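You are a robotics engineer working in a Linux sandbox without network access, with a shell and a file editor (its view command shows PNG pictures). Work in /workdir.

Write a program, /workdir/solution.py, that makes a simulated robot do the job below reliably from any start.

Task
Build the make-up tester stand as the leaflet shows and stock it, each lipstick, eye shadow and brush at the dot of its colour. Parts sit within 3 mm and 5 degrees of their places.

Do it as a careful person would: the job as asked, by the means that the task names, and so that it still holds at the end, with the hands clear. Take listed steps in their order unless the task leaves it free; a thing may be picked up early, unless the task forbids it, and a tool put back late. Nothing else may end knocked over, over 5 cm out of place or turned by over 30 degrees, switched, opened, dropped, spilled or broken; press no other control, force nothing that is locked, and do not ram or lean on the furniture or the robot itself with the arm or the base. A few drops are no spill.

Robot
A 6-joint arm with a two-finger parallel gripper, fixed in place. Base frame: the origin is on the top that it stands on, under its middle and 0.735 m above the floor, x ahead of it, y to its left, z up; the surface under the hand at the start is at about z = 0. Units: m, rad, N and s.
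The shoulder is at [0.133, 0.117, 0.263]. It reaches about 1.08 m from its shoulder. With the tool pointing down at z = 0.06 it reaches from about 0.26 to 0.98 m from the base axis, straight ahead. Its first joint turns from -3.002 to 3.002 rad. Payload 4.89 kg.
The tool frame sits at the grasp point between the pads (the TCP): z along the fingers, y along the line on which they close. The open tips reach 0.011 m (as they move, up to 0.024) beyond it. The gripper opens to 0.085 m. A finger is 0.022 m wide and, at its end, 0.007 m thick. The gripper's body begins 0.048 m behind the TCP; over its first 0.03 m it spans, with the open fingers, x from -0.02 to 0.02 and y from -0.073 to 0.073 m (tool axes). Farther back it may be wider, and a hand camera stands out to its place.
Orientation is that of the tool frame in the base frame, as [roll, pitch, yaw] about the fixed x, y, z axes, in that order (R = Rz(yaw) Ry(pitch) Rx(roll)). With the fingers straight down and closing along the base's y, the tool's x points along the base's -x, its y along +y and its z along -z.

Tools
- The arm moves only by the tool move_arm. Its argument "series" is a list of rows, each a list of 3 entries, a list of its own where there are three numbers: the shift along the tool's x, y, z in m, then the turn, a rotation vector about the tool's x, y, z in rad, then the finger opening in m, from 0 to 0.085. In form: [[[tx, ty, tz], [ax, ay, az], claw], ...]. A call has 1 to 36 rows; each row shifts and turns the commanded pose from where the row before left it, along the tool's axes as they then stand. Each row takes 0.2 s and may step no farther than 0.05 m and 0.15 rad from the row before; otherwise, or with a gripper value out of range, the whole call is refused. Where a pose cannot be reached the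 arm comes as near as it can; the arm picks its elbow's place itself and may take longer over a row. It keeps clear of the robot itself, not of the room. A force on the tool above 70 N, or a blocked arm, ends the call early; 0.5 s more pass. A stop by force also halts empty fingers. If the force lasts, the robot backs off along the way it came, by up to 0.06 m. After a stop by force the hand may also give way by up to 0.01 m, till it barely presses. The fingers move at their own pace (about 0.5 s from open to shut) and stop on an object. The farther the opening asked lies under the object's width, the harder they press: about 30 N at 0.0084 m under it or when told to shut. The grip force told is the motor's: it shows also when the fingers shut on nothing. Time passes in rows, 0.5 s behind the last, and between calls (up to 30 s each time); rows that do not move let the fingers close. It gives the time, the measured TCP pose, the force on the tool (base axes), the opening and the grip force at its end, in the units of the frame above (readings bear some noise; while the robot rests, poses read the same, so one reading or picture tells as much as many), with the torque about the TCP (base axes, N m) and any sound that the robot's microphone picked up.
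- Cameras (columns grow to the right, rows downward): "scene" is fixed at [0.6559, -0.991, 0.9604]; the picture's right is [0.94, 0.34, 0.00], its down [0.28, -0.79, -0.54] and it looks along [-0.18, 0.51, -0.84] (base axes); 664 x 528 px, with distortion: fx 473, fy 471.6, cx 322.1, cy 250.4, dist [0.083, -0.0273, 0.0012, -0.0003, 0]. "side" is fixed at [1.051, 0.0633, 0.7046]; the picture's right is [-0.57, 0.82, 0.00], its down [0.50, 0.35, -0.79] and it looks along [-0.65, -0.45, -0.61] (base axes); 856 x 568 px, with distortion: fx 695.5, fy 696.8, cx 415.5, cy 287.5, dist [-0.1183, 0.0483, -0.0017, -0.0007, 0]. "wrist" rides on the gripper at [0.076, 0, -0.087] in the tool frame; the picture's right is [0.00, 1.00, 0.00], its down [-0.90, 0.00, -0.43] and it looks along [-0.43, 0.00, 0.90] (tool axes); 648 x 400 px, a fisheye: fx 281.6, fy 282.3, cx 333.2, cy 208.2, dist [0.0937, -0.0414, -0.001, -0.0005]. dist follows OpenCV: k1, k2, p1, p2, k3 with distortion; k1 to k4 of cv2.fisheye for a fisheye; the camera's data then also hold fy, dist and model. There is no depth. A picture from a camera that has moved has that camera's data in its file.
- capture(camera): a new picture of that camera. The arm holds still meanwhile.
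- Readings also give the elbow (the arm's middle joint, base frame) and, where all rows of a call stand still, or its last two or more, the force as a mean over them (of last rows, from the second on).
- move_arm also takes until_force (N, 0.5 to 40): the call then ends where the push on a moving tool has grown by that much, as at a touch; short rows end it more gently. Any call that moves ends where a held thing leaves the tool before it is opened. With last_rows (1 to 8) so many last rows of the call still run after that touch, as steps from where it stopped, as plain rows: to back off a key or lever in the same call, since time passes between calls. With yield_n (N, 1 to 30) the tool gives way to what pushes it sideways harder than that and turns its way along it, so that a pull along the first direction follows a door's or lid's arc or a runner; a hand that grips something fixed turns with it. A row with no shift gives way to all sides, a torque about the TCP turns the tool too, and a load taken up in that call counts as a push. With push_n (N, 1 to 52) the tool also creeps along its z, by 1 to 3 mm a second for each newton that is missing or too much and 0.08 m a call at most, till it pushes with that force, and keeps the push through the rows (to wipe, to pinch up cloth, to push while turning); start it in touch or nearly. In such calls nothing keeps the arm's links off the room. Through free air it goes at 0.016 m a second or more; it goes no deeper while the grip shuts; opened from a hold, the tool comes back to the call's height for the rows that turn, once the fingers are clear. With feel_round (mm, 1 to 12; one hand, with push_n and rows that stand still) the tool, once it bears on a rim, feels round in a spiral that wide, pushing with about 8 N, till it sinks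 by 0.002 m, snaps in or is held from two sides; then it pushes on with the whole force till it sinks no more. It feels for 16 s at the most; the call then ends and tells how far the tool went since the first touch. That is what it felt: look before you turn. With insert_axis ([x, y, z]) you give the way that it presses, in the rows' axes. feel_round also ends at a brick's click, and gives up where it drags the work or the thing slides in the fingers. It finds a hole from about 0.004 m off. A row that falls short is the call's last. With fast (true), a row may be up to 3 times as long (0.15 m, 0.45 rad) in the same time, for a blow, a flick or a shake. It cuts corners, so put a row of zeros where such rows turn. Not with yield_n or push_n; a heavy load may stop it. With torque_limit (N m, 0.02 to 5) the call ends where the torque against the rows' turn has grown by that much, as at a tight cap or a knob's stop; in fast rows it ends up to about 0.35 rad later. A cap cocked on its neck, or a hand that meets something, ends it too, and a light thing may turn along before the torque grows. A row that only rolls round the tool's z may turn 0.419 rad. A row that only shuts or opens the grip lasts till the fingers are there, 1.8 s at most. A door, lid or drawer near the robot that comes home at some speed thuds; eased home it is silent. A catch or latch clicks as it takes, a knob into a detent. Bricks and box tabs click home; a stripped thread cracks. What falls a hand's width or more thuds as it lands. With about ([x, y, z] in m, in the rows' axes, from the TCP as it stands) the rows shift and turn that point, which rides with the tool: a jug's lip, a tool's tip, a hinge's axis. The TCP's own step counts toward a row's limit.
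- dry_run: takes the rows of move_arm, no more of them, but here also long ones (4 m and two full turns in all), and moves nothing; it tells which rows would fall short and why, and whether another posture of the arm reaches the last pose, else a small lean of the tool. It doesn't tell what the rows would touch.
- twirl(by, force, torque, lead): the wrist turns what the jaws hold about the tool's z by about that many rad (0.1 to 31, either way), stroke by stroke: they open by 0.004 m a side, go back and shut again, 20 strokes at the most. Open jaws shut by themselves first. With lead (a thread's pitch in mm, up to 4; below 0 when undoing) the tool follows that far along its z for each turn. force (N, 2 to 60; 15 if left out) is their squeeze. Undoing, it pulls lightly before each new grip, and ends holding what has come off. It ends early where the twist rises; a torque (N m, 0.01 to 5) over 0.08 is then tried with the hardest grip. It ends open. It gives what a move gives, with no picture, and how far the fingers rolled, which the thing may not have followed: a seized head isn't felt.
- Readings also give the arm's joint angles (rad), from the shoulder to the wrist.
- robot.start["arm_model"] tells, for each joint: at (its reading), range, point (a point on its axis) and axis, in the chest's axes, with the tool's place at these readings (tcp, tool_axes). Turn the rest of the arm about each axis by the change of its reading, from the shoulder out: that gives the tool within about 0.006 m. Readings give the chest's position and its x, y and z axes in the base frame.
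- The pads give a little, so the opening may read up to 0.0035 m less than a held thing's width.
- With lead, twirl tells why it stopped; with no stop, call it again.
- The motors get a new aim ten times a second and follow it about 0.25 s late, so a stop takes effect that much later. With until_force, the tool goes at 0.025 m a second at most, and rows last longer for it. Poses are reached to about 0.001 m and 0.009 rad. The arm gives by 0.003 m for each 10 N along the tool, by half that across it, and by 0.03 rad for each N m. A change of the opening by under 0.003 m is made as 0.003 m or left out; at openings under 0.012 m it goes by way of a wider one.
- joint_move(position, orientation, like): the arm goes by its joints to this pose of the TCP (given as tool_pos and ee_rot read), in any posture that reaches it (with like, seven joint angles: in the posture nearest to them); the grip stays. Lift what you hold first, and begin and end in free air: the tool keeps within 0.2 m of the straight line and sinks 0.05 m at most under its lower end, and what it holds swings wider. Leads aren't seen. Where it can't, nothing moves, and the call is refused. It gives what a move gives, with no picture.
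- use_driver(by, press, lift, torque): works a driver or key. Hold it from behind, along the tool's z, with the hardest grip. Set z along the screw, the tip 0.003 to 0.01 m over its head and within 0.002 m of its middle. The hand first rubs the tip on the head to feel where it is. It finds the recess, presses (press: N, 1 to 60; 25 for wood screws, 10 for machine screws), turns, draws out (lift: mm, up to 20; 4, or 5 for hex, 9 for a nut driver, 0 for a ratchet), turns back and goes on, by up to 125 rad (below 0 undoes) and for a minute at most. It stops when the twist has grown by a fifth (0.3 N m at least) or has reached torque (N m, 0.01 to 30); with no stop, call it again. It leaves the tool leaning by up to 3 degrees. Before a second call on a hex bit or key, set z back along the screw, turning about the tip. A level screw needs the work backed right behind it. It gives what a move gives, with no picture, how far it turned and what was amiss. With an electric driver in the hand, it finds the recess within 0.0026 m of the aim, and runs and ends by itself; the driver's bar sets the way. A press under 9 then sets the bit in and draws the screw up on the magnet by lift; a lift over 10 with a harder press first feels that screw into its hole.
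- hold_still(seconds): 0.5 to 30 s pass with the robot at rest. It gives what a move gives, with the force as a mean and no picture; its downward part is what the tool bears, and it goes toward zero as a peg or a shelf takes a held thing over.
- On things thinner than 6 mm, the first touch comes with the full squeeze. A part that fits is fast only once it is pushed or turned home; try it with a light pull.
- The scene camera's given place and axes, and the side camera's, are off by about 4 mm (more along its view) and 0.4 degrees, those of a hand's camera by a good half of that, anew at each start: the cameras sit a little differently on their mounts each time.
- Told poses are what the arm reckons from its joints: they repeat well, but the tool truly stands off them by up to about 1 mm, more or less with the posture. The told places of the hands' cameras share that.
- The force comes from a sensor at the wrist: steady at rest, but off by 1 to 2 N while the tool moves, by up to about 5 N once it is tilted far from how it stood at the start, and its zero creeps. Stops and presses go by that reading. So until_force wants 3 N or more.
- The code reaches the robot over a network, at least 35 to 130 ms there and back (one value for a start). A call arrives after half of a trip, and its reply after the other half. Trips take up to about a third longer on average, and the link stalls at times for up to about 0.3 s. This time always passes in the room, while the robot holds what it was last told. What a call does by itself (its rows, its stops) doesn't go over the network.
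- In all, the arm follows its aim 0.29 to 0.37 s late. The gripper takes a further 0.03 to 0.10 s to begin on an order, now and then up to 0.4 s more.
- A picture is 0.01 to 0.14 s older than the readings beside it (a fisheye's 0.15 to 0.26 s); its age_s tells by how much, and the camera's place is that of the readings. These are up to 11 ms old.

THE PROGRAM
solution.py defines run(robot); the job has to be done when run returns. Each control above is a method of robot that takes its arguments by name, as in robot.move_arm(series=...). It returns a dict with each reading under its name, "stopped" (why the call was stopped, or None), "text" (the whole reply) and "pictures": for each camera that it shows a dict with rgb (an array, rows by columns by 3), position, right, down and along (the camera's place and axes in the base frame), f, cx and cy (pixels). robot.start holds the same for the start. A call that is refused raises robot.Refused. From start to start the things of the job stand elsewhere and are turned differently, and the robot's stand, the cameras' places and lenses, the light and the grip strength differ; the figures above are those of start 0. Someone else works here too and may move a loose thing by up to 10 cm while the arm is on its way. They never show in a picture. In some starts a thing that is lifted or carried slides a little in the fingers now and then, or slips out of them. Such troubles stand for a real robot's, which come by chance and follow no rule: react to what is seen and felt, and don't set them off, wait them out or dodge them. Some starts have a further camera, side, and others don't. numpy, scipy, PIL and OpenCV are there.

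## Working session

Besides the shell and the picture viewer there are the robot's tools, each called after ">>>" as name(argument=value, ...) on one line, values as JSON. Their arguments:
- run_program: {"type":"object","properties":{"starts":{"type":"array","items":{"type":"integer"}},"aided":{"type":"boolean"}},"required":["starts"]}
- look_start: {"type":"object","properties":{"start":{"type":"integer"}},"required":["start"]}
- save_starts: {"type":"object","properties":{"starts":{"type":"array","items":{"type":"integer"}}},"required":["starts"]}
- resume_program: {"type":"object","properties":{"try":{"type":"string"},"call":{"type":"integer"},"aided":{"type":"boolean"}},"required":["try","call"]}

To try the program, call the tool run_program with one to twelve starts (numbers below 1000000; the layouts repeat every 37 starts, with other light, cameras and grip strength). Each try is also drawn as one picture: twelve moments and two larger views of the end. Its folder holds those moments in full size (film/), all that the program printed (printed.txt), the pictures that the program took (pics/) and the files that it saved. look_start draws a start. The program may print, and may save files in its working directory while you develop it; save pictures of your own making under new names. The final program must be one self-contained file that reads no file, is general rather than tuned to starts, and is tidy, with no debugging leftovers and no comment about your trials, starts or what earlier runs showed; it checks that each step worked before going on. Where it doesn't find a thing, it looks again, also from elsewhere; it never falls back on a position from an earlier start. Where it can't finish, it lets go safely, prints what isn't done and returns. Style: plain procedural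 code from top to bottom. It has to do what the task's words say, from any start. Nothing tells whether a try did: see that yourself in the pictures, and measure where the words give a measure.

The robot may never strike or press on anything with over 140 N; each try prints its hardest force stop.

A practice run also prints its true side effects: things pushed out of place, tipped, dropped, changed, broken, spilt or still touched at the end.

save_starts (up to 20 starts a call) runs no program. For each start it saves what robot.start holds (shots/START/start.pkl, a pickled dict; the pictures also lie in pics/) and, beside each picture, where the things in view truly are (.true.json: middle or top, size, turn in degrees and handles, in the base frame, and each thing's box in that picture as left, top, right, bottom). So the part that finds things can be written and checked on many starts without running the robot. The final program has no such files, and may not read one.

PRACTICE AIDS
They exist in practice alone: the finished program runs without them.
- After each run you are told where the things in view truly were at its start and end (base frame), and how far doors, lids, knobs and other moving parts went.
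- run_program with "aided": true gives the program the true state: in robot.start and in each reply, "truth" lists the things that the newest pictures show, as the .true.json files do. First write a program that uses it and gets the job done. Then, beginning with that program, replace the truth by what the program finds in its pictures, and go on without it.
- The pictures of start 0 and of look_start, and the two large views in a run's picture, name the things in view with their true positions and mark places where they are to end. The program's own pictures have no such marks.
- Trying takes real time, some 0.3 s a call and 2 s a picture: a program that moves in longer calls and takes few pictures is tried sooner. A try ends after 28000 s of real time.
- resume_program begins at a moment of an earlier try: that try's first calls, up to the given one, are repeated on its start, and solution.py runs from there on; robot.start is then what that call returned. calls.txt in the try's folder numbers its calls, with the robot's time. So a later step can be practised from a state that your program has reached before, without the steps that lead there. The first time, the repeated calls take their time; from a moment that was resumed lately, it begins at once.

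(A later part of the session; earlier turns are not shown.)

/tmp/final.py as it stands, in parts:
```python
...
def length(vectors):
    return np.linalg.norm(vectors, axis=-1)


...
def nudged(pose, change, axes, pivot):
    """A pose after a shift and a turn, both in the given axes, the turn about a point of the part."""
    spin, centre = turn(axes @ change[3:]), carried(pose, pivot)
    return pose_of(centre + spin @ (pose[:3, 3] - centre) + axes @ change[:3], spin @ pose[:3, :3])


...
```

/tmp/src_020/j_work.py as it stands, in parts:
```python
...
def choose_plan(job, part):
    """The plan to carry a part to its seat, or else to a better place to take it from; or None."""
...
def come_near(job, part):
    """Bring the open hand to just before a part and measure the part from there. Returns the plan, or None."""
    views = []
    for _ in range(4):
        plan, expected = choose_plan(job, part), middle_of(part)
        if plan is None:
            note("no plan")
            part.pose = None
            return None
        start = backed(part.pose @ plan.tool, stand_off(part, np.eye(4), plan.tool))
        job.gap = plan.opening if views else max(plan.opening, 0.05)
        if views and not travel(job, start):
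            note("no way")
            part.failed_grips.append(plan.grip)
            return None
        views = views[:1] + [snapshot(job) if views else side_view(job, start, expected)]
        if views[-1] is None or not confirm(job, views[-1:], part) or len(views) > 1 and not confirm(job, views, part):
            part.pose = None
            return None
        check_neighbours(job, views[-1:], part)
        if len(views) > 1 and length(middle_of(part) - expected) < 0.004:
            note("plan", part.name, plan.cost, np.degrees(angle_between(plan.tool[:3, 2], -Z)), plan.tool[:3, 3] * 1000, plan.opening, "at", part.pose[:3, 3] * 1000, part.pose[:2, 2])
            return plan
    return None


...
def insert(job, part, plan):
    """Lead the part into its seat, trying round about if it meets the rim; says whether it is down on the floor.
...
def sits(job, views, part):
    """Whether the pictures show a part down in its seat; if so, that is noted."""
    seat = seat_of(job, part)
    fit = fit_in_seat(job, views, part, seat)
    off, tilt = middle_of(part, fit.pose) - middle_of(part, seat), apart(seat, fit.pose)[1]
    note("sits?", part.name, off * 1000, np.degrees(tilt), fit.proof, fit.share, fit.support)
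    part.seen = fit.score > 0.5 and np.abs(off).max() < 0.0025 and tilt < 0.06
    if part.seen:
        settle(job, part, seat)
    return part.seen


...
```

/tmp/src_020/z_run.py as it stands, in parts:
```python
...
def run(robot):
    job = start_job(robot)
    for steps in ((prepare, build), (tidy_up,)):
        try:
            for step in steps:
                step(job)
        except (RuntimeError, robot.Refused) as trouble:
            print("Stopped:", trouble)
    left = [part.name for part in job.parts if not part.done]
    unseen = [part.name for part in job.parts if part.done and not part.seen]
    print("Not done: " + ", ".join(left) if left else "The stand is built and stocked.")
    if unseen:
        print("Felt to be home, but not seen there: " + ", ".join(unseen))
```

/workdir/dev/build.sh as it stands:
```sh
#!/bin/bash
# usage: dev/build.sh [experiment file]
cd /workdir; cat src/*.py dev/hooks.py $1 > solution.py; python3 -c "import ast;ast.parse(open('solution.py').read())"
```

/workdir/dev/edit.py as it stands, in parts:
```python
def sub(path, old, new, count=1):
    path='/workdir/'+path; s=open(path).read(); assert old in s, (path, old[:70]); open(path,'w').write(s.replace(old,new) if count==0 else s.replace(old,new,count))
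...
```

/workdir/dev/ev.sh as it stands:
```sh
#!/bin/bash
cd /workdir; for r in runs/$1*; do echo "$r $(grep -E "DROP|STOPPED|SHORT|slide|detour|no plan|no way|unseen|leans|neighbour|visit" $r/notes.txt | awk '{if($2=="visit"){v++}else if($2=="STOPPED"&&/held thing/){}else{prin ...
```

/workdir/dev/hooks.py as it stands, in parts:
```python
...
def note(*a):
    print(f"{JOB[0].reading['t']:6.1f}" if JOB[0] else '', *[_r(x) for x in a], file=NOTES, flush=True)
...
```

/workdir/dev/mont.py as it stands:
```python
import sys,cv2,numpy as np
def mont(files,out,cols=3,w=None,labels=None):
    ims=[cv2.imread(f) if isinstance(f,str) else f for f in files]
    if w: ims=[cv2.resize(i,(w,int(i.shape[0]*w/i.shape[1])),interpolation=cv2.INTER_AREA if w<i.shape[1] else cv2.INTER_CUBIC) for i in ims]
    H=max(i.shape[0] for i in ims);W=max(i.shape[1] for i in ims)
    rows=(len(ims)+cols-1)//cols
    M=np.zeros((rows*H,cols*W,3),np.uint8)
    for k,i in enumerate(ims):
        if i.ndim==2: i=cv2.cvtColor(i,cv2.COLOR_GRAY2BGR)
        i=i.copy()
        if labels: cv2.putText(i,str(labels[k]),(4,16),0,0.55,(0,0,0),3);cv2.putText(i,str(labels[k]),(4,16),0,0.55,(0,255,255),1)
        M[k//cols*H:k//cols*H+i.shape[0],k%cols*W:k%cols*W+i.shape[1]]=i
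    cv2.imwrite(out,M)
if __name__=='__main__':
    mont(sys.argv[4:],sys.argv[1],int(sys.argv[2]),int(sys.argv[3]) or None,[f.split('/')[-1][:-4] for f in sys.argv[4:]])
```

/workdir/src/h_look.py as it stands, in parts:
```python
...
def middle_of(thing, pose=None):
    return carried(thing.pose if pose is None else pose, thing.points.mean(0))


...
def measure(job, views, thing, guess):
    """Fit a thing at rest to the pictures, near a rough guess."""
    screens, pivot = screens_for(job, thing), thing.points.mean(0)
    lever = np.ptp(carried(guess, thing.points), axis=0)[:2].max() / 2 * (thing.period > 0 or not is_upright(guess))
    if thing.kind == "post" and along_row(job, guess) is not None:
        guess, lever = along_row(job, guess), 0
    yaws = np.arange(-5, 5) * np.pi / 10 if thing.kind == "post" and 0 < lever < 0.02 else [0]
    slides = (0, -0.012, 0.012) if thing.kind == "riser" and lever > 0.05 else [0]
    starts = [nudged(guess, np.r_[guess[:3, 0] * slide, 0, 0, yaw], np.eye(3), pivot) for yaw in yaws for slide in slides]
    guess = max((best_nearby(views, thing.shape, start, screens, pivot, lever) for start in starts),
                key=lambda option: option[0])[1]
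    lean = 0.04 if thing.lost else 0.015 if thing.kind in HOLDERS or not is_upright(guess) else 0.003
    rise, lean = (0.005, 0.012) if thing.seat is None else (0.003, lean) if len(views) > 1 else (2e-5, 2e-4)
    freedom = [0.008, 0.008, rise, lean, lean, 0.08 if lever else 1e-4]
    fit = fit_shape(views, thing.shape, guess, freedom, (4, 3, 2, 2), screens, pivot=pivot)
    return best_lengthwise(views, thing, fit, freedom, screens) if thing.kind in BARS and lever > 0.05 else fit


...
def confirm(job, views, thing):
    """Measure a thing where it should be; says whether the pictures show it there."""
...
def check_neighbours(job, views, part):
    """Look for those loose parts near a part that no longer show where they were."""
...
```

```bash
cd /workdir; python3 - <<'E'
import glob,re,collections,numpy as np
S=collections.defaultdict(list); M=[]
for r in sorted(glob.glob('runs/01[6-9]*')+glob.glob('runs/02*')):
    try: N=open(r+'/notes.txt').read().split('\n')
    except: continue
    best={}
    for l in N:
        m=re.search(r'sits\? ([a-z ]+) (\[.*?\]) (\S+) (\S+) (\S+) (\S+)',l)
        if m: S[m[1].split()[-1]].append((float(m[3]),np.abs(eval(m[2])).max(),float(m[5]),r[5:]))
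        m=re.search(r'^ *(\S+) sight mirror (\[.*?\]) (\S+) (\S+) (\S+) (\S+) (\S+)',l)
        if m and float(m[6])>best.get(m[1],(0,))[0] and float(m[7])>.25: best[m[1]]=(float(m[6]),r[5:],m[1])
    M+=[b for b in best.values() if b[0]>0.44]
for k,v in S.items():
    a=np.array([x[:3] for x in v]); print(k,len(v),'tilt',np.percentile(a[:,0],[50,90,99,100]).round(1),'off',np.percentile(a[:,1],[50,90,99,100]).round(1),'share',np.percentile(a[:,2],[0,1,10,50]).round(2))
print(sorted(M)[:14])
E
```

```text
riser 36 tilt [0.3 0.4 1.3 1.7] off [0.4 0.6 1.8 2.5] share [0.73 0.74 0.77 0.83]
lipstick 415 tilt [0.2 0.3 0.5 0.6] off [0.6 1.2 1.9 2.2] share [0.24 0.35 0.51 0.62]
shadow 335 tilt [0.1 0.2 0.3 0.5] off [0.5 0.9 1.3 1.5] share [0.62 0.65 0.74 0.87]
post 70 tilt [0.2 0.3 0.4 0.4] off [0.4 0.8 1.2 1.3] share [0.57 0.62 0.69 0.81]
mirror 34 tilt [0.3 0.4 0.5 0.5] off [0.6 1.3 1.6 1.7] share [0.38 0.39 0.64 0.7 ]
header 67 tilt [0.3 0.5 0.7 0.7] off [0.5 1.1 1.8 2.2] share [0.24 0.27 0.46 0.71]
brush 197 tilt [0.1 0.3 0.5 1.3] off [0.5 0.9 1.7 3.2] share [0.19 0.3  0.69 0.83]
[(0.462, '016_start57', '160.6'), (0.4915, '020_start74', '882.4'), (0.5098, '020_start72', '44.7'), (0.5247, '020_start75', '55.1'), (0.5288, '019_start64', '109.7'), (0.5327, '018_start64', '109.2'), (0.563, '016_start42', '82.7'), (0.5761, '016_start39', '138.6'), (0.5777, '020_start81', '46.9'), (0.5854, '018_start70', '103.1'), (0.587, '018_start61', '110.8'), (0.5909, '019_start61', '102.9'), (0.5948, '018_start60', '43.5'), (0.5987, '017_start55', '99.6')]
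```

```bash
cd /workdir; python3 - <<'E'
import sys; sys.path.insert(0,'dev')
from edit import *
sub('src/j_work.py','tilt < 0.06','tilt < 0.02')
sub('src/j_work.py','''    for _ in range(4):
        plan, expected = choose_plan(job, part), middle_of(part)''','''    for _ in range(5):
        plan, expected = choose_plan(job, part), middle_of(part)''')
sub('src/j_work.py','''        if views[-1] is None or not confirm(job, views[-1:], part) or len(views) > 1 and not confirm(job, views, part):
            part.pose = None
            return None
        check_neighbours(job, views[-1:], part)
''','''        is_seen = views[-1] is not None and confirm(job, views[-1:], part)
        is_moved = is_seen and length(middle_of(part) - expected) > 0.009
        if not is_seen or len(views) > 1 and not is_moved and not confirm(job, views, part):
            part.pose = None
            return None
        check_neighbours(job, views[-1:], part)
        views = [] if is_moved else views
''')
sub('src/z_run.py','''        except (RuntimeError, robot.Refused) as trouble:
''','''        except Exception as trouble:
            note("TRACE", __import__("traceback").format_exc())
''')
sub('src/h_look.py','''    starts = [nudged(guess, np.r_[guess[:3, 0] * slide, 0, 0, yaw], np.eye(3), pivot) for yaw in yaws for slide in slides]
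''','''    starts = [nudged(guess, np.r_[guess[:3, 0] * slide, 0, 0, yaw], np.eye(3), pivot)
              for yaw, slide in product(yaws, slides)]
''')
E
python3 dev/final.py /tmp/final_check.py; dev/build.sh dev/exp4.py; sed -i 's/DROP|STOPPED/TRACE|DROP|STOPPED/' dev/ev.sh
```

```text
unused ['run'] 2030 lines
```

>>> run_program(starts=[81,72,78,84,85,86,87,88,89,90,91,92])

```text
start 81: the program ran to its end; ended at 872 s after 439 calls; force stops 0; side effects: none; picture: runs/021_start81/film.png
truly, at the start (base frame, m): tester stand base middle [0.403, -0.436, 0.012], turned 90.0 degrees; lipstick riser middle [0.45, -0.744, 0.018], turned 90.0 degrees; beige lipstick middle [0.34, -0.14, 0.04], turned 90.0 degrees; pink lipstick middle [0.285, -0.14, 0.04], turned 90.0 degrees; orange lipstick middle [0.34, -0.07, 0.04], turned 90.0 degrees; red lipstick middle [0.282, -0.224, 0.04], turned 94.0 degrees; purple lipstick middle [0.363, -0.264, 0.04], turned 137.0 degrees; brown lipstick middle [0.299, -0.009, 0.04], turned -124.0 degrees; blue eye shadow middle [0.463, -0.1, 0.013], turned 90.0 degrees; teal eye shadow middle [0.405, -0.22, 0.013], turned 90.0 degrees; green eye shadow middle [0.426, -0.041, 0.013], turned -103.0 degrees; yellow eye shadow middle [0.463, -0.18, 0.013], turned 90.0 degrees; grey eye shadow middle [0.405, -0.14, 0.013], turned 90.0 degrees; bronzer brush middle [0.327, -0.69, 0.071], turned 90.0 degrees; blush brush middle [0.326, -0.64, 0.067], turned 90.0 degrees; eye brush middle [0.327, -0.74, 0.062], turned 90.0 degrees
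truly, at the end (base frame, m): tester stand base middle [0.403, -0.437, 0.012], turned 90.0 degrees; lipstick riser middle [0.396, -0.459, 0.031], turned 91.0 degrees; beige lipstick middle [0.396, -0.542, 0.066], turned -45.0 degrees; pink lipstick middle [0.396, -0.509, 0.066], turned 31.0 degrees; orange lipstick middle [0.396, -0.475, 0.066], turned 180.0 degrees; red lipstick middle [0.396, -0.442, 0.066], turned 170.0 degrees; purple lipstick middle [0.396, -0.41, 0.066], turned -147.0 degrees; brown lipstick middle [0.395, -0.377, 0.066], turned -48.0 degrees; blue eye shadow middle [0.46, -0.539, 0.026], turned 15.0 degrees; teal eye shadow middle [0.459, -0.488, 0.026], turned 137.0 degrees; green eye shadow middle [0.459, -0.437, 0.026], turned -103.0 degrees; yellow eye shadow middle [0.459, -0.385, 0.026], turned 136.0 degrees; grey eye shadow middle [0.458, -0.335, 0.026], turned 150.0 degrees; bronzer brush middle [0.34, -0.327, 0.072], turned 121.0 degrees; blush brush middle [0.376, -0.326, 0.068], turned 136.0 degrees; eye brush middle [0.413, -0.327, 0.063], turned 76.0 degrees
The stand is built and stocked.

start 72: the program ran to its end; ended at 847 s after 442 calls; force stops 0; side effects: none; picture: runs/021_start72/film.png
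truly, at the start (base frame, m): tester stand base middle [0.387, -0.468, 0.012], turned 18.0 degrees; lipstick riser middle [0.472, -0.803, 0.018], turned -89.0 degrees; beige lipstick middle [0.322, -0.182, 0.04], turned 63.0 degrees; pink lipstick middle [0.272, -0.153, 0.04], turned 91.0 degrees; orange lipstick middle [0.326, -0.082, 0.04], turned 91.0 degrees; red lipstick middle [0.263, -0.207, 0.04], turned -12.0 degrees; purple lipstick middle [0.319, -0.261, 0.04], turned 27.0 degrees; brown lipstick middle [0.261, -0.05, 0.04], turned -13.0 degrees; blue eye shadow middle [0.47, -0.112, 0.013], turned -17.0 degrees; teal eye shadow middle [0.427, -0.268, 0.013], turned -53.0 degrees; green eye shadow middle [0.419, -0.044, 0.013], turned -150.0 degrees; yellow eye shadow middle [0.452, -0.204, 0.013], turned -122.0 degrees; grey eye shadow middle [0.372, -0.152, 0.013], turned 2.0 degrees; bronzer brush middle [0.33, -0.746, 0.071], turned 94.0 degrees; blush brush middle [0.326, -0.696, 0.067], turned 94.0 degrees; eye brush middle [0.333, -0.796, 0.062], turned 94.0 degrees
truly, at the end (base frame, m): tester stand base middle [0.387, -0.468, 0.012], turned 18.0 degrees; lipstick riser middle [0.364, -0.467, 0.031], turned 18.0 degrees; beige lipstick middle [0.285, -0.493, 0.066], turned 81.0 degrees; pink lipstick middle [0.317, -0.482, 0.066], turned 169.0 degrees; orange lipstick middle [0.348, -0.471, 0.066], turned 124.0 degrees; red lipstick middle [0.38, -0.462, 0.066], turned 37.0 degrees; purple lipstick middle [0.411, -0.451, 0.066], turned 46.0 degrees; brown lipstick middle [0.443, -0.441, 0.066], turned 20.0 degrees; blue eye shadow middle [0.308, -0.553, 0.026], turned -134.0 degrees; teal eye shadow middle [0.357, -0.538, 0.026], turned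 -81.0 degrees; green eye shadow middle [0.405, -0.521, 0.026], turned 169.0 degrees; yellow eye shadow middle [0.454, -0.506, 0.026], turned -133.0 degrees; grey eye shadow middle [0.502, -0.489, 0.026], turned 5.0 degrees; bronzer brush middle [0.473, -0.375, 0.072], turned 157.0 degrees; blush brush middle [0.484, -0.409, 0.068], turned 97.0 degrees; eye brush middle [0.495, -0.443, 0.063], turned -173.0 degrees
The stand is built and stocked.

start 78: the program ran to its end; ended at 814 s after 407 calls; force stops 0; side effects: none; picture: runs/021_start78/film.png
truly, at the start (base frame, m): tester stand base middle [0.394, -0.506, 0.012], turned -11.0 degrees; lipstick riser middle [0.47, -0.829, 0.018], turned -88.0 degrees; beige lipstick middle [0.286, -0.175, 0.04], turned -95.0 degrees; pink lipstick middle [0.229, -0.22, 0.036], turned 50.0 degrees; orange lipstick middle [0.34, -0.12, 0.04], turned 90.0 degrees; red lipstick middle [0.226, -0.291, 0.036], turned -73.0 degrees; purple lipstick middle [0.359, -0.243, 0.04], turned -77.0 degrees; brown lipstick middle [0.227, -0.099, 0.036], turned 95.0 degrees; blue eye shadow middle [0.463, -0.15, 0.013], turned 90.0 degrees; teal eye shadow middle [0.404, -0.291, 0.013], turned -13.0 degrees; green eye shadow middle [0.405, -0.068, 0.013], turned -69.0 degrees; yellow eye shadow middle [0.463, -0.23, 0.013], turned 90.0 degrees; grey eye shadow middle [0.405, -0.19, 0.013], turned 90.0 degrees; bronzer brush middle [0.348, -0.756, 0.071], turned 95.0 degrees; blush brush middle [0.343, -0.706, 0.067], turned 95.0 degrees; eye brush middle [0.353, -0.805, 0.062], turned 95.0 degrees
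truly, at the end (base frame, m): tester stand base middle [0.394, -0.506, 0.012], turned -11.0 degrees; lipstick riser middle [0.374, -0.494, 0.031], turned 169.0 degrees; beige lipstick middle [0.293, -0.479, 0.066], turned -31.0 degrees; pink lipstick middle [0.325, -0.485, 0.066], turned 99.0 degrees; orange lipstick middle [0.358, -0.491, 0.066], turned 94.0 degrees; red lipstick middle [0.391, -0.498, 0.066], turned -85.0 degrees; purple lipstick middle [0.422, -0.504, 0.066], turned -72.0 degrees; brown lipstick middle [0.455, -0.511, 0.066], turned 114.0 degrees; blue eye shadow middle [0.284, -0.542, 0.026], turned 139.0 degrees; teal eye shadow middle [0.333, -0.551, 0.026], turned 111.0 degrees; green eye shadow middle [0.383, -0.561, 0.026], turned -110.0 degrees; yellow eye shadow middle [0.433, -0.571, 0.026], turned 34.0 degrees; grey eye shadow middle [0.483, -0.581, 0.026], turned 79.0 degrees; bronzer brush middle [0.514, -0.467, 0.072], turned 114.0 degrees; blush brush middle [0.507, -0.502, 0.068], turned 84.0 degrees; eye brush middle [0.5, -0.537, 0.063], turned -65.0 degrees
The stand is built and stocked.

start 84: the program ran to its end; ended at 942 s after 471 calls; force stops 0; side effects: none; picture: runs/021_start84/film.png
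truly, at the start (base frame, m): tester stand base middle [0.575, 0.067, 0.012], turned 38.0 degrees; lipstick riser middle [0.419, -0.254, 0.018], turned 42.0 degrees; beige lipstick middle [0.734, 0.279, 0.04], turned -21.0 degrees; pink lipstick middle [0.695, 0.375, 0.036], turned -80.0 degrees; orange lipstick middle [0.771, 0.347, 0.04], turned -50.0 degrees; red lipstick middle [0.638, 0.274, 0.04], turned -166.0 degrees; purple lipstick middle [0.73, 0.218, 0.04], turned -94.0 degrees; brown lipstick middle [0.673, 0.46, 0.036], turned -69.0 degrees; blue eye shadow middle [0.914, 0.233, 0.013], turned 3.0 degrees; teal eye shadow middle [0.749, 0.168, 0.013], turned -145.0 degrees; green eye shadow middle [0.88, 0.308, 0.013], turned 45.0 degrees; yellow eye shadow middle [0.84, 0.154, 0.013], turned 13.0 degrees; grey eye shadow middle [0.842, 0.252, 0.013], turned -87.0 degrees; bronzer brush middle [0.377, -0.126, 0.071], turned 42.0 degrees; blush brush middle [0.414, -0.092, 0.067], turned 42.0 degrees; eye brush middle [0.34, -0.16, 0.062], turned 42.0 degrees
truly, at the end (base frame, m): tester stand base middle [0.575, 0.067, 0.012], turned 38.0 degrees; lipstick riser middle [0.553, 0.059, 0.031], turned 38.0 degrees; beige lipstick middle [0.488, 0.008, 0.066], turned -13.0 degrees; pink lipstick middle [0.514, 0.029, 0.066], turned -42.0 degrees; orange lipstick middle [0.541, 0.049, 0.066], turned -12.0 degrees; red lipstick middle [0.567, 0.069, 0.066], turned -129.0 degrees; purple lipstick middle [0.593, 0.089, 0.066], turned -56.0 degrees; brown lipstick middle [0.618, 0.109, 0.066], turned -31.0 degrees; blue eye shadow middle [0.53, -0.04, 0.026], turned -168.0 degrees; teal eye shadow middle [0.569, -0.009, 0.026], turned 178.0 degrees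; green eye shadow middle [0.61, 0.023, 0.026], turned -7.0 degrees; yellow eye shadow middle [0.65, 0.054, 0.026], turned 6.0 degrees; grey eye shadow middle [0.69, 0.086, 0.026], turned -49.0 degrees; bronzer brush middle [0.624, 0.183, 0.072], turned 126.0 degrees; blush brush middle [0.646, 0.155, 0.068], turned 81.0 degrees; eye brush middle [0.668, 0.126, 0.063], turned -10.0 degrees
The stand is built and stocked.

start 85: the program ran to its end; ended at 376 s after 76 calls; force stops 0; side effects: none; picture: runs/021_start85/film.png
truly, at the start (base frame, m): tester stand base middle [0.592, 0.042, 0.012], turned -37.0 degrees; lipstick riser middle [0.442, -0.232, 0.018], turned 53.0 degrees; beige lipstick middle [0.764, 0.277, 0.04], turned -163.0 degrees; pink lipstick middle [0.715, 0.355, 0.04], turned -63.0 degrees; orange lipstick middle [0.827, 0.347, 0.04], turned 45.0 degrees; red lipstick middle [0.637, 0.257, 0.04], turned 61.0 degrees; purple lipstick middle [0.728, 0.248, 0.04], turned 45.0 degrees; brown lipstick middle [0.826, 0.395, 0.04], turned 107.0 degrees; blue eye shadow middle [0.906, 0.22, 0.013], turned -38.0 degrees; teal eye shadow middle [0.767, 0.195, 0.013], turned 45.0 degrees; green eye shadow middle [0.916, 0.297, 0.013], turned -84.0 degrees; yellow eye shadow middle [0.836, 0.182, 0.013], turned 45.0 degrees; grey eye shadow middle [0.824, 0.251, 0.013], turned 45.0 degrees; bronzer brush middle [0.376, -0.114, 0.071], turned 53.0 degrees; blush brush middle [0.406, -0.074, 0.067], turned 53.0 degrees; eye brush middle [0.347, -0.155, 0.062], turned 53.0 degrees
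truly, at the end (base frame, m): tester stand base middle [0.592, 0.042, 0.012], turned -37.0 degrees; lipstick riser middle [0.442, -0.232, 0.018], turned 53.0 degrees; beige lipstick middle [0.764, 0.277, 0.04], turned -163.0 degrees; pink lipstick middle [0.715, 0.355, 0.04], turned -63.0 degrees; orange lipstick middle [0.827, 0.347, 0.04], turned 45.0 degrees; red lipstick middle [0.637, 0.257, 0.04], turned 61.0 degrees; purple lipstick middle [0.728, 0.248, 0.04], turned 45.0 degrees; brown lipstick middle [0.826, 0.395, 0.04], turned 107.0 degrees; blue eye shadow middle [0.906, 0.22, 0.013], turned -38.0 degrees; teal eye shadow middle [0.767, 0.195, 0.013], turned 45.0 degrees; green eye shadow middle [0.916, 0.297, 0.013], turned -84.0 degrees; yellow eye shadow middle [0.836, 0.182, 0.013], turned 45.0 degrees; grey eye shadow middle [0.824, 0.251, 0.013], turned 45.0 degrees; bronzer brush middle [0.376, -0.114, 0.071], turned 53.0 degrees; blush brush middle [0.406, -0.074, 0.067], turned 53.0 degrees; eye brush middle [0.347, -0.155, 0.062], turned 53.0 degrees
Stopped: the hand camera could not be measured
Not done: riser, beige lipstick, pink lipstick, orange lipstick, red lipstick, purple lipstick, brown lipstick, blue eye shadow, teal eye shadow, green eye shadow, yellow eye shadow, grey eye shadow, left post, right post, mirror, header, eye brush, blush brush, bronzer brush

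start 86: the program ran to its end; ended at 823 s after 413 calls; force stops 0; side effects: none; picture: runs/021_start86/film.png
truly, at the start (base frame, m): tester stand base middle [0.423, -0.445, 0.012], turned 85.0 degrees; lipstick riser middle [0.478, -0.754, 0.018], turned 98.0 degrees; beige lipstick middle [0.327, -0.191, 0.04], turned -1.0 degrees; pink lipstick middle [0.228, -0.137, 0.036], turned -139.0 degrees; orange lipstick middle [0.34, -0.07, 0.04], turned 90.0 degrees; red lipstick middle [0.23, -0.269, 0.036], turned 163.0 degrees; purple lipstick middle [0.309, -0.27, 0.04], turned -2.0 degrees; brown lipstick middle [0.271, -0.043, 0.04], turned -148.0 degrees; blue eye shadow middle [0.463, -0.1, 0.013], turned 90.0 degrees; teal eye shadow middle [0.36, -0.255, 0.013], turned 12.0 degrees; green eye shadow middle [0.405, -0.042, 0.013], turned -126.0 degrees; yellow eye shadow middle [0.465, -0.17, 0.013], turned 127.0 degrees; grey eye shadow middle [0.405, -0.14, 0.013], turned 90.0 degrees; bronzer brush middle [0.348, -0.716, 0.071], turned 98.0 degrees; blush brush middle [0.342, -0.667, 0.067], turned 98.0 degrees; eye brush middle [0.355, -0.766, 0.062], turned 98.0 degrees
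truly, at the end (base frame, m): tester stand base middle [0.423, -0.445, 0.012], turned 85.0 degrees; lipstick riser middle [0.414, -0.466, 0.031], turned 85.0 degrees; beige lipstick middle [0.407, -0.548, 0.066], turned -111.0 degrees; pink lipstick middle [0.41, -0.515, 0.066], turned 171.0 degrees; orange lipstick middle [0.413, -0.482, 0.066], turned 174.0 degrees; red lipstick middle [0.415, -0.449, 0.066], turned -82.0 degrees; purple lipstick middle [0.418, -0.417, 0.066], turned 53.0 degrees; brown lipstick middle [0.421, -0.383, 0.066], turned -62.0 degrees; blue eye shadow middle [0.471, -0.551, 0.026], turned 10.0 degrees; teal eye shadow middle [0.474, -0.501, 0.026], turned 52.0 degrees; green eye shadow middle [0.479, -0.45, 0.026], turned -71.0 degrees; yellow eye shadow middle [0.483, -0.399, 0.026], turned 167.0 degrees; grey eye shadow middle [0.488, -0.348, 0.026], turned -5.0 degrees; bronzer brush middle [0.371, -0.33, 0.072], turned 168.0 degrees; blush brush middle [0.406, -0.333, 0.068], turned 93.0 degrees; eye brush middle [0.443, -0.336, 0.063], turned 33.0 degrees
The stand is built and stocked.

start 87: the program ran to its end; ended at 1080 s after 564 calls; force stops 0; side effects: none; picture: runs/021_start87/film.png
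truly, at the start (base frame, m): tester stand base middle [0.438, -0.36, 0.012], turned 90.0 degrees; lipstick riser middle [0.154, -0.459, 0.018], turned -9.0 degrees; beige lipstick middle [0.763, -0.323, 0.04], turned -64.0 degrees; pink lipstick middle [0.769, -0.25, 0.04], turned 25.0 degrees; orange lipstick middle [0.822, -0.337, 0.04], turned -3.0 degrees; red lipstick middle [0.638, -0.242, 0.04], turned -167.0 degrees; purple lipstick middle [0.687, -0.38, 0.04], turned -141.0 degrees; brown lipstick middle [0.814, -0.261, 0.04], turned 95.0 degrees; blue eye shadow middle [0.786, -0.458, 0.013], turned -3.0 degrees; teal eye shadow middle [0.643, -0.425, 0.013], turned -13.0 degrees; green eye shadow middle [0.846, -0.438, 0.013], turned 58.0 degrees; yellow eye shadow middle [0.704, -0.479, 0.013], turned -18.0 degrees; grey eye shadow middle [0.749, -0.398, 0.013], turned -3.0 degrees; bronzer brush middle [0.228, -0.347, 0.071], turned -9.0 degrees; blush brush middle [0.277, -0.355, 0.067], turned -9.0 degrees; eye brush middle [0.178, -0.339, 0.062], turned -9.0 degrees
truly, at the end (base frame, m): tester stand base middle [0.438, -0.36, 0.012], turned 90.0 degrees; lipstick riser middle [0.429, -0.382, 0.031], turned 89.0 degrees; beige lipstick middle [0.428, -0.464, 0.066], turned 168.0 degrees; pink lipstick middle [0.429, -0.432, 0.066], turned 76.0 degrees; orange lipstick middle [0.429, -0.399, 0.066], turned -94.0 degrees; red lipstick middle [0.429, -0.366, 0.066], turned -123.0 degrees; purple lipstick middle [0.43, -0.333, 0.066], turned -67.0 degrees; brown lipstick middle [0.43, -0.3, 0.066], turned -175.0 degrees; blue eye shadow middle [0.493, -0.462, 0.026], turned -49.0 degrees; teal eye shadow middle [0.493, -0.411, 0.026], turned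 -76.0 degrees; green eye shadow middle [0.494, -0.36, 0.026], turned -33.0 degrees; yellow eye shadow middle [0.494, -0.309, 0.026], turned 41.0 degrees; grey eye shadow middle [0.495, -0.259, 0.026], turned 57.0 degrees; bronzer brush middle [0.377, -0.25, 0.072], turned 125.0 degrees; blush brush middle [0.413, -0.25, 0.068], turned 155.0 degrees; eye brush middle [0.449, -0.25, 0.063], turned 35.0 degrees
The stand is built and stocked.

start 88: the program ran to its end; ended at 869 s after 445 calls; force stops 0; side effects: none; picture: runs/021_start88/film.png
truly, at the start (base frame, m): tester stand base middle [0.377, -0.45, 0.012], turned -33.0 degrees; lipstick riser middle [0.471, -0.78, 0.018], turned -96.0 degrees; beige lipstick middle [0.34, -0.14, 0.04], turned 90.0 degrees; pink lipstick middle [0.283, -0.122, 0.04], turned 16.0 degrees; orange lipstick middle [0.34, -0.07, 0.04], turned 90.0 degrees; red lipstick middle [0.254, -0.237, 0.04], turned 143.0 degrees; purple lipstick middle [0.319, -0.21, 0.04], turned -57.0 degrees; brown lipstick middle [0.262, -0.082, 0.04], turned -48.0 degrees; blue eye shadow middle [0.463, -0.1, 0.013], turned 90.0 degrees; teal eye shadow middle [0.385, -0.258, 0.013], turned 91.0 degrees; green eye shadow middle [0.405, -0.06, 0.013], turned 90.0 degrees; yellow eye shadow middle [0.454, -0.237, 0.013], turned -5.0 degrees; grey eye shadow middle [0.388, -0.178, 0.013], turned -58.0 degrees; bronzer brush middle [0.345, -0.754, 0.071], turned 85.0 degrees; blush brush middle [0.35, -0.704, 0.067], turned 85.0 degrees; eye brush middle [0.341, -0.803, 0.062], turned 85.0 degrees
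truly, at the end (base frame, m): tester stand base middle [0.377, -0.45, 0.012], turned -33.0 degrees; lipstick riser middle [0.363, -0.432, 0.031], turned -33.0 degrees; beige lipstick middle [0.293, -0.387, 0.066], turned 27.0 degrees; pink lipstick middle [0.321, -0.404, 0.066], turned 28.0 degrees; orange lipstick middle [0.349, -0.423, 0.066], turned 88.0 degrees; red lipstick middle [0.376, -0.441, 0.066], turned 140.0 degrees; purple lipstick middle [0.404, -0.459, 0.066], turned -90.0 degrees; brown lipstick middle [0.432, -0.477, 0.066], turned -36.0 degrees; blue eye shadow middle [0.26, -0.442, 0.026], turned -138.0 degrees; teal eye shadow middle [0.303, -0.469, 0.026], turned -167.0 degrees; green eye shadow middle [0.346, -0.497, 0.026], turned 43.0 degrees; yellow eye shadow middle [0.39, -0.525, 0.026], turned -83.0 degrees; grey eye shadow middle [0.432, -0.553, 0.026], turned -91.0 degrees; bronzer brush middle [0.503, -0.457, 0.072], turned 82.0 degrees; blush brush middle [0.483, -0.488, 0.068], turned -8.0 degrees; eye brush middle [0.464, -0.518, 0.063], turned -83.0 degrees
The stand is built and stocked.

start 89: the program ran to its end; ended at 965 s after 455 calls; force stops 0; side effects: none; picture: runs/021_start89/film.png
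truly, at the start (base frame, m): tester stand base middle [0.441, -0.396, 0.012], turned 81.0 degrees; lipstick riser middle [0.169, -0.422, 0.018], turned 0.0 degrees; beige lipstick middle [0.775, -0.357, 0.04], turned 165.0 degrees; pink lipstick middle [0.699, -0.225, 0.036], turned 139.0 degrees; orange lipstick middle [0.798, -0.31, 0.04], turned -72.0 degrees; red lipstick middle [0.66, -0.261, 0.04], turned 51.0 degrees; purple lipstick middle [0.671, -0.339, 0.04], turned -145.0 degrees; brown lipstick middle [0.884, -0.227, 0.036], turned 39.0 degrees; blue eye shadow middle [0.8, -0.463, 0.013], turned 0.0 degrees; teal eye shadow middle [0.639, -0.394, 0.013], turned 25.0 degrees; green eye shadow middle [0.856, -0.426, 0.013], turned 143.0 degrees; yellow eye shadow middle [0.738, -0.462, 0.013], turned 12.0 degrees; grey eye shadow middle [0.76, -0.405, 0.013], turned 0.0 degrees; bronzer brush middle [0.225, -0.318, 0.071], turned -1.0 degrees; blush brush middle [0.275, -0.319, 0.067], turned -1.0 degrees; eye brush middle [0.175, -0.318, 0.062], turned -1.0 degrees
truly, at the end (base frame, m): tester stand base middle [0.441, -0.396, 0.012], turned 81.0 degrees; lipstick riser middle [0.43, -0.416, 0.031], turned 81.0 degrees; beige lipstick middle [0.417, -0.498, 0.066], turned 67.0 degrees; pink lipstick middle [0.422, -0.466, 0.066], turned 41.0 degrees; orange lipstick middle [0.427, -0.433, 0.066], turned -5.0 degrees; red lipstick middle [0.432, -0.4, 0.066], turned 101.0 degrees; purple lipstick middle [0.437, -0.367, 0.066], turned -94.0 degrees; brown lipstick middle [0.442, -0.335, 0.066], turned 120.0 degrees; blue eye shadow middle [0.481, -0.504, 0.026], turned -54.0 degrees; teal eye shadow middle [0.489, -0.455, 0.026], turned -28.0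 degrees; green eye shadow middle [0.497, -0.404, 0.026], turned 45.0 degrees; yellow eye shadow middle [0.504, -0.353, 0.026], turned 34.0 degrees; grey eye shadow middle [0.512, -0.303, 0.026], turned 37.0 degrees; bronzer brush middle [0.396, -0.277, 0.072], turned 111.0 degrees; blush brush middle [0.432, -0.283, 0.068], turned -9.0 degrees; eye brush middle [0.468, -0.289, 0.063], turned 111.0 degrees
The stand is built and stocked.

start 90: the program ran to its end; ended at 856 s after 408 calls; force stops 0; side effects: none; picture: runs/021_start90/film.png
truly, at the start (base frame, m): tester stand base middle [0.379, -0.463, 0.012], turned 173.0 degrees; lipstick riser middle [0.468, -0.746, 0.018], turned 101.0 degrees; beige lipstick middle [0.311, -0.169, 0.04], turned -88.0 degrees; pink lipstick middle [0.267, -0.224, 0.04], turned -45.0 degrees; orange lipstick middle [0.34, -0.12, 0.04], turned 90.0 degrees; red lipstick middle [0.253, -0.306, 0.04], turned -70.0 degrees; purple lipstick middle [0.352, -0.252, 0.04], turned 126.0 degrees; brown lipstick middle [0.227, -0.162, 0.036], turned 57.0 degrees; blue eye shadow middle [0.433, -0.133, 0.013], turned -139.0 degrees; teal eye shadow middle [0.405, -0.27, 0.013], turned 90.0 degrees; green eye shadow middle [0.396, -0.067, 0.013], turned 157.0 degrees; yellow eye shadow middle [0.463, -0.23, 0.013], turned 90.0 degrees; grey eye shadow middle [0.405, -0.19, 0.013], turned 90.0 degrees; bronzer brush middle [0.336, -0.716, 0.071], turned 101.0 degrees; blush brush middle [0.326, -0.667, 0.067], turned 101.0 degrees; eye brush middle [0.346, -0.765, 0.062], turned 101.0 degrees
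truly, at the end (base frame, m): tester stand base middle [0.379, -0.463, 0.012], turned 173.0 degrees; lipstick riser middle [0.401, -0.474, 0.031], turned -7.0 degrees; beige lipstick middle [0.482, -0.484, 0.066], turned -95.0 degrees; pink lipstick middle [0.45, -0.48, 0.066], turned -37.0 degrees; orange lipstick middle [0.417, -0.476, 0.066], turned 98.0 degrees; red lipstick middle [0.385, -0.472, 0.066], turned -46.0 degrees; purple lipstick middle [0.352, -0.469, 0.066], turned 134.0 degrees; brown lipstick middle [0.319, -0.465, 0.066], turned 80.0 degrees; blue eye shadow middle [0.488, -0.419, 0.026], turned -100.0 degrees; teal eye shadow middle [0.436, -0.414, 0.026], turned -172.0 degrees; green eye shadow middle [0.386, -0.407, 0.026], turned -89.0 degrees; yellow eye shadow middle [0.335, -0.401, 0.026], turned 128.0 degrees; grey eye shadow middle [0.285, -0.395, 0.026], turned 98.0 degrees; bronzer brush middle [0.263, -0.515, 0.072], turned 125.0 degrees; blush brush middle [0.267, -0.476, 0.068], turned -70.0 degrees; eye brush middle [0.271, -0.44, 0.063], turned 20.0 degrees
The stand is built and stocked.

start 91: the program ran to its end; ended at 1103 s after 539 calls; force stops 0; side effects: none; picture: runs/021_start91/film.png
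truly, at the start (base frame, m): tester stand base middle [0.538, -0.043, 0.012], turned 37.0 degrees; lipstick riser middle [0.376, -0.286, 0.018], turned 43.0 degrees; beige lipstick middle [0.689, 0.197, 0.04], turned 110.0 degrees; pink lipstick middle [0.648, 0.285, 0.04], turned 133.0 degrees; orange lipstick middle [0.757, 0.276, 0.04], turned 45.0 degrees; red lipstick middle [0.619, 0.216, 0.04], turned 45.0 degrees; purple lipstick middle [0.664, 0.152, 0.04], turned 75.0 degrees; brown lipstick middle [0.767, 0.326, 0.04], turned 68.0 degrees; blue eye shadow middle [0.822, 0.168, 0.013], turned 45.0 degrees; teal eye shadow middle [0.697, 0.124, 0.013], turned 45.0 degrees; green eye shadow middle [0.81, 0.237, 0.013], turned 45.0 degrees; yellow eye shadow middle [0.75, 0.094, 0.013], turned 64.0 degrees; grey eye shadow middle [0.753, 0.18, 0.013], turned 45.0 degrees; bronzer brush middle [0.314, -0.193, 0.071], turned 41.0 degrees; blush brush middle [0.352, -0.16, 0.067], turned 41.0 degrees; eye brush middle [0.276, -0.225, 0.062], turned 41.0 degrees
truly, at the end (base frame, m): tester stand base middle [0.538, -0.044, 0.012], turned 37.0 degrees; lipstick riser middle [0.516, -0.05, 0.031], turned 37.0 degrees; beige lipstick middle [0.45, -0.101, 0.066], turned 135.0 degrees; pink lipstick middle [0.477, -0.08, 0.066], turned 170.0 degrees; orange lipstick middle [0.503, -0.06, 0.066], turned 52.0 degrees; red lipstick middle [0.529, -0.041, 0.066], turned 82.0 degrees; purple lipstick middle [0.556, -0.021, 0.066], turned 172.0 degrees; brown lipstick middle [0.581, -0.001, 0.066], turned 105.0 degrees; blue eye shadow middle [0.49, -0.149, 0.026], turned 129.0 degrees; teal eye shadow middle [0.531, -0.119, 0.026], turned -8.0 degrees; green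 eye shadow middle [0.572, -0.088, 0.026], turned 126.0 degrees; yellow eye shadow middle [0.612, -0.058, 0.026], turned 55.0 degrees; grey eye shadow middle [0.653, -0.027, 0.026], turned 82.0 degrees; bronzer brush middle [0.589, 0.073, 0.072], turned 138.0 degrees; blush brush middle [0.61, 0.044, 0.068], turned 75.0 degrees; eye brush middle [0.632, 0.014, 0.063], turned 17.0 degrees
The stand is built and stocked.

start 92: the program ran to its end; ended at 950 s after 458 calls; force stops 0; side effects: none; picture: runs/021_start92/film.png
truly, at the start (base frame, m): tester stand base middle [0.53, -0.033, 0.012], turned 38.0 degrees; lipstick riser middle [0.337, -0.343, 0.018], turned 38.0 degrees; beige lipstick middle [0.712, 0.253, 0.04], turned -42.0 degrees; pink lipstick middle [0.668, 0.265, 0.04], turned 45.0 degrees; orange lipstick middle [0.756, 0.276, 0.04], turned 45.0 degrees; red lipstick middle [0.609, 0.285, 0.036], turned 16.0 degrees; purple lipstick middle [0.637, 0.135, 0.04], turned 165.0 degrees; brown lipstick middle [0.738, 0.355, 0.04], turned -149.0 degrees; blue eye shadow middle [0.831, 0.176, 0.013], turned 134.0 degrees; teal eye shadow middle [0.696, 0.124, 0.013], turned 45.0 degrees; green eye shadow middle [0.824, 0.269, 0.013], turned 169.0 degrees; yellow eye shadow middle [0.8, 0.111, 0.013], turned 21.0 degrees; grey eye shadow middle [0.757, 0.217, 0.013], turned -34.0 degrees; bronzer brush middle [0.305, -0.212, 0.071], turned 38.0 degrees; blush brush middle [0.345, -0.182, 0.067], turned 38.0 degrees; eye brush middle [0.266, -0.243, 0.062], turned 38.0 degrees
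truly, at the end (base frame, m): tester stand base middle [0.53, -0.033, 0.012], turned 38.0 degrees; lipstick riser middle [0.508, -0.04, 0.031], turned 38.0 degrees; beige lipstick middle [0.442, -0.09, 0.066], turned -4.0 degrees; pink lipstick middle [0.468, -0.07, 0.066], turned 82.0 degrees; orange lipstick middle [0.494, -0.05, 0.066], turned 82.0 degrees; red lipstick middle [0.52, -0.03, 0.066], turned 54.0 degrees; purple lipstick middle [0.547, -0.009, 0.066], turned -157.0 degrees; brown lipstick middle [0.573, 0.011, 0.066], turned -111.0 degrees; blue eye shadow middle [0.484, -0.14, 0.026], turned -143.0 degrees; teal eye shadow middle [0.523, -0.109, 0.026], turned -8.0 degrees; green eye shadow middle [0.564, -0.077, 0.026], turned 117.0 degrees; yellow eye shadow middle [0.604, -0.046, 0.026], turned 13.0 degrees; grey eye shadow middle [0.645, -0.015, 0.026], turned 4.0 degrees; bronzer brush middle [0.579, 0.083, 0.072], turned 150.0 degrees; blush brush middle [0.601, 0.055, 0.068], turned 60.0 degrees; eye brush middle [0.623, 0.026, 0.063], turned 73.0 degrees
The stand is built and stocked.
```

```bash
cd /workdir; dev/ev.sh 021; head -70 runs/021_start85/notes.txt | cut -c1-170; python3 dev/fin.py 021_start7 021_start81 021_start84 021_start86 021_start87 021_start88 021_start89 021_start9
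```

```text
runs/021_start72 | 315.5 slide 1.3669  | 421.5 SHORT (np.float64(0.00326062048411676),  | 723.3 leans? blush  visits 2
runs/021_start78 visits 2
runs/021_start81 | 789.8 leans? blush  visits 2
runs/021_start84 | 376.7 slide 0.6625  visits 4
runs/021_start85 | 0.0 TRACE Traceback  visits 
runs/021_start86 | 343.4 slide 0.7867  visits 2
runs/021_start87 | 123.6 DROP riser  | 172.4 slide 1.397  | 184.6 slide 1.5095  | 196.7 slide 1.1993  | 208.9 slide 0.5098  | 221.1 slide 0.2921  | 232.8 slide 4.3928  | 244.9 slide -0.7018  | 257.1 slide -1.0074  | 269.5 slide -1.4051  | 281.8 slide -1.1061  | 294.1 slide -1.6051  | 330.8 DROP pink  | 386.4 slide 13.4666  visits 3
runs/021_start88 | 512.5 neighbour right  | 772.0 leans? bronzer  | 805.3 slide 0.6067  visits 2
runs/021_start89 | 846.3 slide 0.1933  visits 3
runs/021_start90 | 75.8 SHORT (np.float64(0.0032430255162558996),  visits 2
runs/021_start91 | 136.6 slide 1.0137  | 340.9 slide 0.9962  | 880.3 leans? bronzer  | 1009.0 leans? bronzer  visits 3
runs/021_start92 | 821.1 slide -0.566  | 833.7 slide -0.8987  visits 2
   0.0 sight leaflet [0.4265, 0.2561, 0.0832] 0.8658 0.4207 0.4349 0.769 0.769
   0.0 sight leaflet [0.4298, 0.223, 0.0813] 0.8667 0.2592 0.3114 0.2667 0.2667
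   0.0 sight leaflet [0.4186, 0.2794, 0.0803] 0.87 0.2449 0.1957 0.2872 0.2872
   0.0 sight leaflet [0.4849, 0.1574, 0.0823] 0.8663 0.1899 0.29 0.2041 0.2041
   0.0 sight base [0.5962, 0.0393, 0.0111] 1.0 0.4341 0.6063 0.9921 0.9921
   0.0 sight base [0.7545, 0.1601, 0.0126] 1.0 0.1841 0.2096 0.2077 0.2077
   0.0 sight base [0.5455, -0.0565, 0.0128] 1.0 0.1814 0.3396 0.2688 0.2688
   0.0 sight base [0.5255, -0.0526, 0.013] 1.0 0.1762 0.3438 0.2855 0.2855
   0.0 sight leaflet [0.4265, 0.2561, 0.0833] 0.8657 0.4222 0.4406 0.7694 0.7694
   0.0 sight leaflet [0.4297, 0.2231, 0.0814] 0.8653 0.2552 0.2931 0.2565 0.243
   0.0 sight leaflet [0.4186, 0.2795, 0.0805] 0.8704 0.2431 0.1969 0.2948 0.2948
   0.0 sight leaflet [0.4264, 0.2561, 0.0832] 0.8656 0.4191 0.4289 0.7718 0.7718
   0.0 sight leaflet [0.4298, 0.2228, 0.0813] 0.866 0.2558 0.3112 0.2574 0.2431
   0.0 sight leaflet [0.4113, 0.2977, 0.0813] 0.8665 0.1795 0.1014 0.2453 0.2453
   0.0 sight leaflet [0.4264, 0.256, 0.0832] 0.8655 0.4237 0.4458 0.7733 0.7733
   0.0 sight leaflet [0.4295, 0.2224, 0.0812] 0.8663 0.2577 0.3069 0.2682 0.2526
   0.0 sight leaflet [0.4112, 0.2978, 0.0805] 0.8672 0.179 0.1044 0.2413 0.2413
   0.0 sight leaflet [0.4265, 0.2561, 0.0832] 0.8656 0.4221 0.4385 0.7685 0.7685
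   0.0 sight leaflet [0.4294, 0.2229, 0.0813] 0.866 0.2579 0.3168 0.2525 0.2392
   0.0 sight leaflet [0.4265, 0.2561, 0.0833] 0.8657 0.4215 0.4427 0.7687 0.7687
   0.0 sight leaflet [0.4214, 0.2677, 0.0824] 0.867 0.2883 0.3683 0.3245 0.3245
   0.0 sight leaflet [0.4301, 0.2228, 0.0817] 0.8663 0.2561 0.3115 0.268 0.2546
   0.0 sight leaflet [0.4264, 0.2561, 0.0832] 0.8656 0.4218 0.4387 0.767 0.767
   0.0 sight leaflet [0.4296, 0.2229, 0.0813] 0.8661 0.2552 0.3029 0.2702 0.2559
   0.0 sight leaflet [0.4265, 0.2561, 0.0832] 0.8657 0.4238 0.4398 0.7695 0.7695
   0.0 sight leaflet [0.4295, 0.2229, 0.0813] 0.8655 0.2574 0.3027 0.2553 0.2425
   0.0 sight leaflet [0.4264, 0.2561, 0.0832] 0.8656 0.4202 0.4388 0.7697 0.7697
   0.0 sight leaflet [0.4295, 0.223, 0.0812] 0.8655 0.2569 0.3051 0.261 0.2472
   0.0 sight leaflet [0.419, 0.2795, 0.0807] 0.8703 0.2448 0.1969 0.2764 0.2764
   0.0 sight leaflet [0.4265, 0.2561, 0.0833] 0.8657 0.424 0.4418 0.7723 0.7723
   0.0 sight leaflet [0.4296, 0.2227, 0.0815] 0.8661 0.2568 0.306 0.2648 0.2509
   0.0 sight leaflet [0.4265, 0.2561, 0.0833] 0.8657 0.4224 0.4388 0.769 0.769
   0.0 sight leaflet [0.4301, 0.2228, 0.0816] 0.8662 0.2558 0.3034 0.2745 0.26
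   0.0 sight leaflet [0.4188, 0.2794, 0.0805] 0.8703 0.2429 0.205 0.2775 0.2775
   0.0 sight leaflet [0.4265, 0.2561, 0.0832] 0.8656 0.4234 0.4396 0.7687 0.7687
   0.0 sight leaflet [0.4214, 0.2678, 0.0824] 0.8671 0.2881 0.3659 0.3353 0.3353
   0.0 sight leaflet [0.4299, 0.2229, 0.0816] 0.8664 0.2585 0.3134 0.2734 0.2589
   0.0 sight leaflet [0.4265, 0.2561, 0.0832] 0.8656 0.4199 0.4371 0.7678 0.7678
   0.0 sight leaflet [0.4286, 0.2227, 0.0808] 0.8661 0.2588 0.3158 0.2494 0.2369
   0.0 leaflet [0.486, 0.1923, 0.0038] [0.486, 0.1923, 0.0039]
   0.0 sight base [0.5962, 0.0393, 0.0112] 1.0 0.4329 0.598 0.992 0.992
   0.0 sight base [0.7544, 0.1599, 0.013] 1.0 0.1852 0.2077 0.2056 0.2056
   0.0 sight base [0.5456, -0.0565, 0.0131] 1.0 0.1816 0.3396 0.2738 0.2738
   0.0 sight base [0.5252, -0.0518, 0.0126] 1.0 0.1747 0.3436 0.2879 0.2879
   0.0 sight base [0.5962, 0.0394, 0.0112] 1.0 0.4346 0.6093 0.9896 0.9896
   0.0 sight base [0.5493, -0.0584, 0.0132] 1.0 0.184 0.34 0.2527 0.2527
   0.0 sight base [0.7543, 0.1604, 0.0135] 1.0 0.1829 0.2105 0.2149 0.2149
   0.0 sight base [0.8483, 0.106, 0.0136] 1.0 0.167 0.3295 0.1792 0.1792
   0.0 sight base [0.5965, 0.0394, 0.0113] 1.0 0.4332 0.5997 0.9895 0.9895
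   0.0 sight base [0.7549, 0.1599, 0.0125] 1.0 0.1843 0.2168 0.1856 0.1856
   0.0 sight base [0.5496, -0.0593, 0.0132] 1.0 0.1839 0.34 0.2775 0.2775
   0.0 sight base [0.6848, 0.193, 0.0138] 1.0 0.1692 0.3333 0.2142 0.2142
   0.0 sight base [0.5964, 0.0393, 0.0113] 1.0 0.4316 0.5945 0.9921 0.9921
   0.0 sight base [0.7549, 0.16, 0.0128] 1.0 0.1839 0.2116 0.1983 0.1983
   0.0 sight base [0.5507, -0.0602, 0.0133] 1.0 0.1823 0.3399 0.2862 0.2862
   0.0 sight base [0.5264, -0.0527, 0.0133] 1.0 0.1742 0.3439 0.2827 0.2827
   0.0 sight base [0.5963, 0.0393, 0.0112] 1.0 0.4355 0.6022 0.9922 0.9922
   0.0 sight base [0.7546, 0.1603, 0.0137] 1.0 0.184 0.2013 0.2132 0.2132
   0.0 sight base [0.551, -0.0596, 0.0135] 1.0 0.1836 0.34 0.3045 0.3045
   0.0 sight base [0.7806, 0.2166, 0.0132] 1.0 0.1707 0.1864 0.1845 0.1845
   0.0 sight base [0.5966, 0.0394, 0.0114] 1.0 0.4344 0.5971 0.9921 0.9921
   0.0 sight base [0.5498, -0.0596, 0.0128] 1.0 0.1873 0.34 0.2874 0.2874
   0.0 sight base [0.7533, 0.1606, 0.0131] 1.0 0.1846 0.2095 0.2221 0.2221
   0.0 sight base [0.5272, -0.0527, 0.0138] 1.0 0.173 0.3433 0.2703 0.2703
   0.0 sight base [0.5963, 0.0394, 0.0113] 1.0 0.4344 0.6103 0.9921 0.9921
   0.0 sight base [0.7535, 0.1602, 0.013] 1.0 0.1832 0.2055 0.2257 0.2257
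   0.0 sight base [0.6923, 0.1847, 0.0144] 1.0 0.1707 0.3354 0.2529 0.2529
   0.0 sight base [0.5765, 0.0776, 0.0121] 1.0 0.1644 0.3336 0.3079 0.3079
   0.0 sight base [0.5961, 0.0393, 0.0111] 1.0 0.4299 0.5851 0.9922 0.9922
   0.0 sight base [0.7543, 0.1599, 0.0127] 1.0 0.1849 0.2066 0.2025 0.2025
021_start72 19 [('red lipstick', 1.7, 0.1, 0.64), ('brown lipstick', 1.1, 0.1, 0.45)]
021_start78 19 [('beige lipstick', 1.5, 0.6, 0.56), ('pink lipstick', 1.5, 0.5, 0.59), ('purple lipstick', 1.9, 0.3, 0.55)]
021_start81 19 []
021_start84 19 []
021_start86 19 [('mirror', 1.6, 0.3, 0.79)]
021_start87 19 [('riser', 2.5, 0.8, 0.65)]
021_start88 19 [('pink lipstick', 1.6, 0.4, 0.53)]
021_start89 19 []
021_start90 19 [('purple lipstick', 1.5, 0.1, 0.61), ('bronzer brush', 1.7, 0.5, 0.27)]
021_start91 19 []
021_start92 19 []
```

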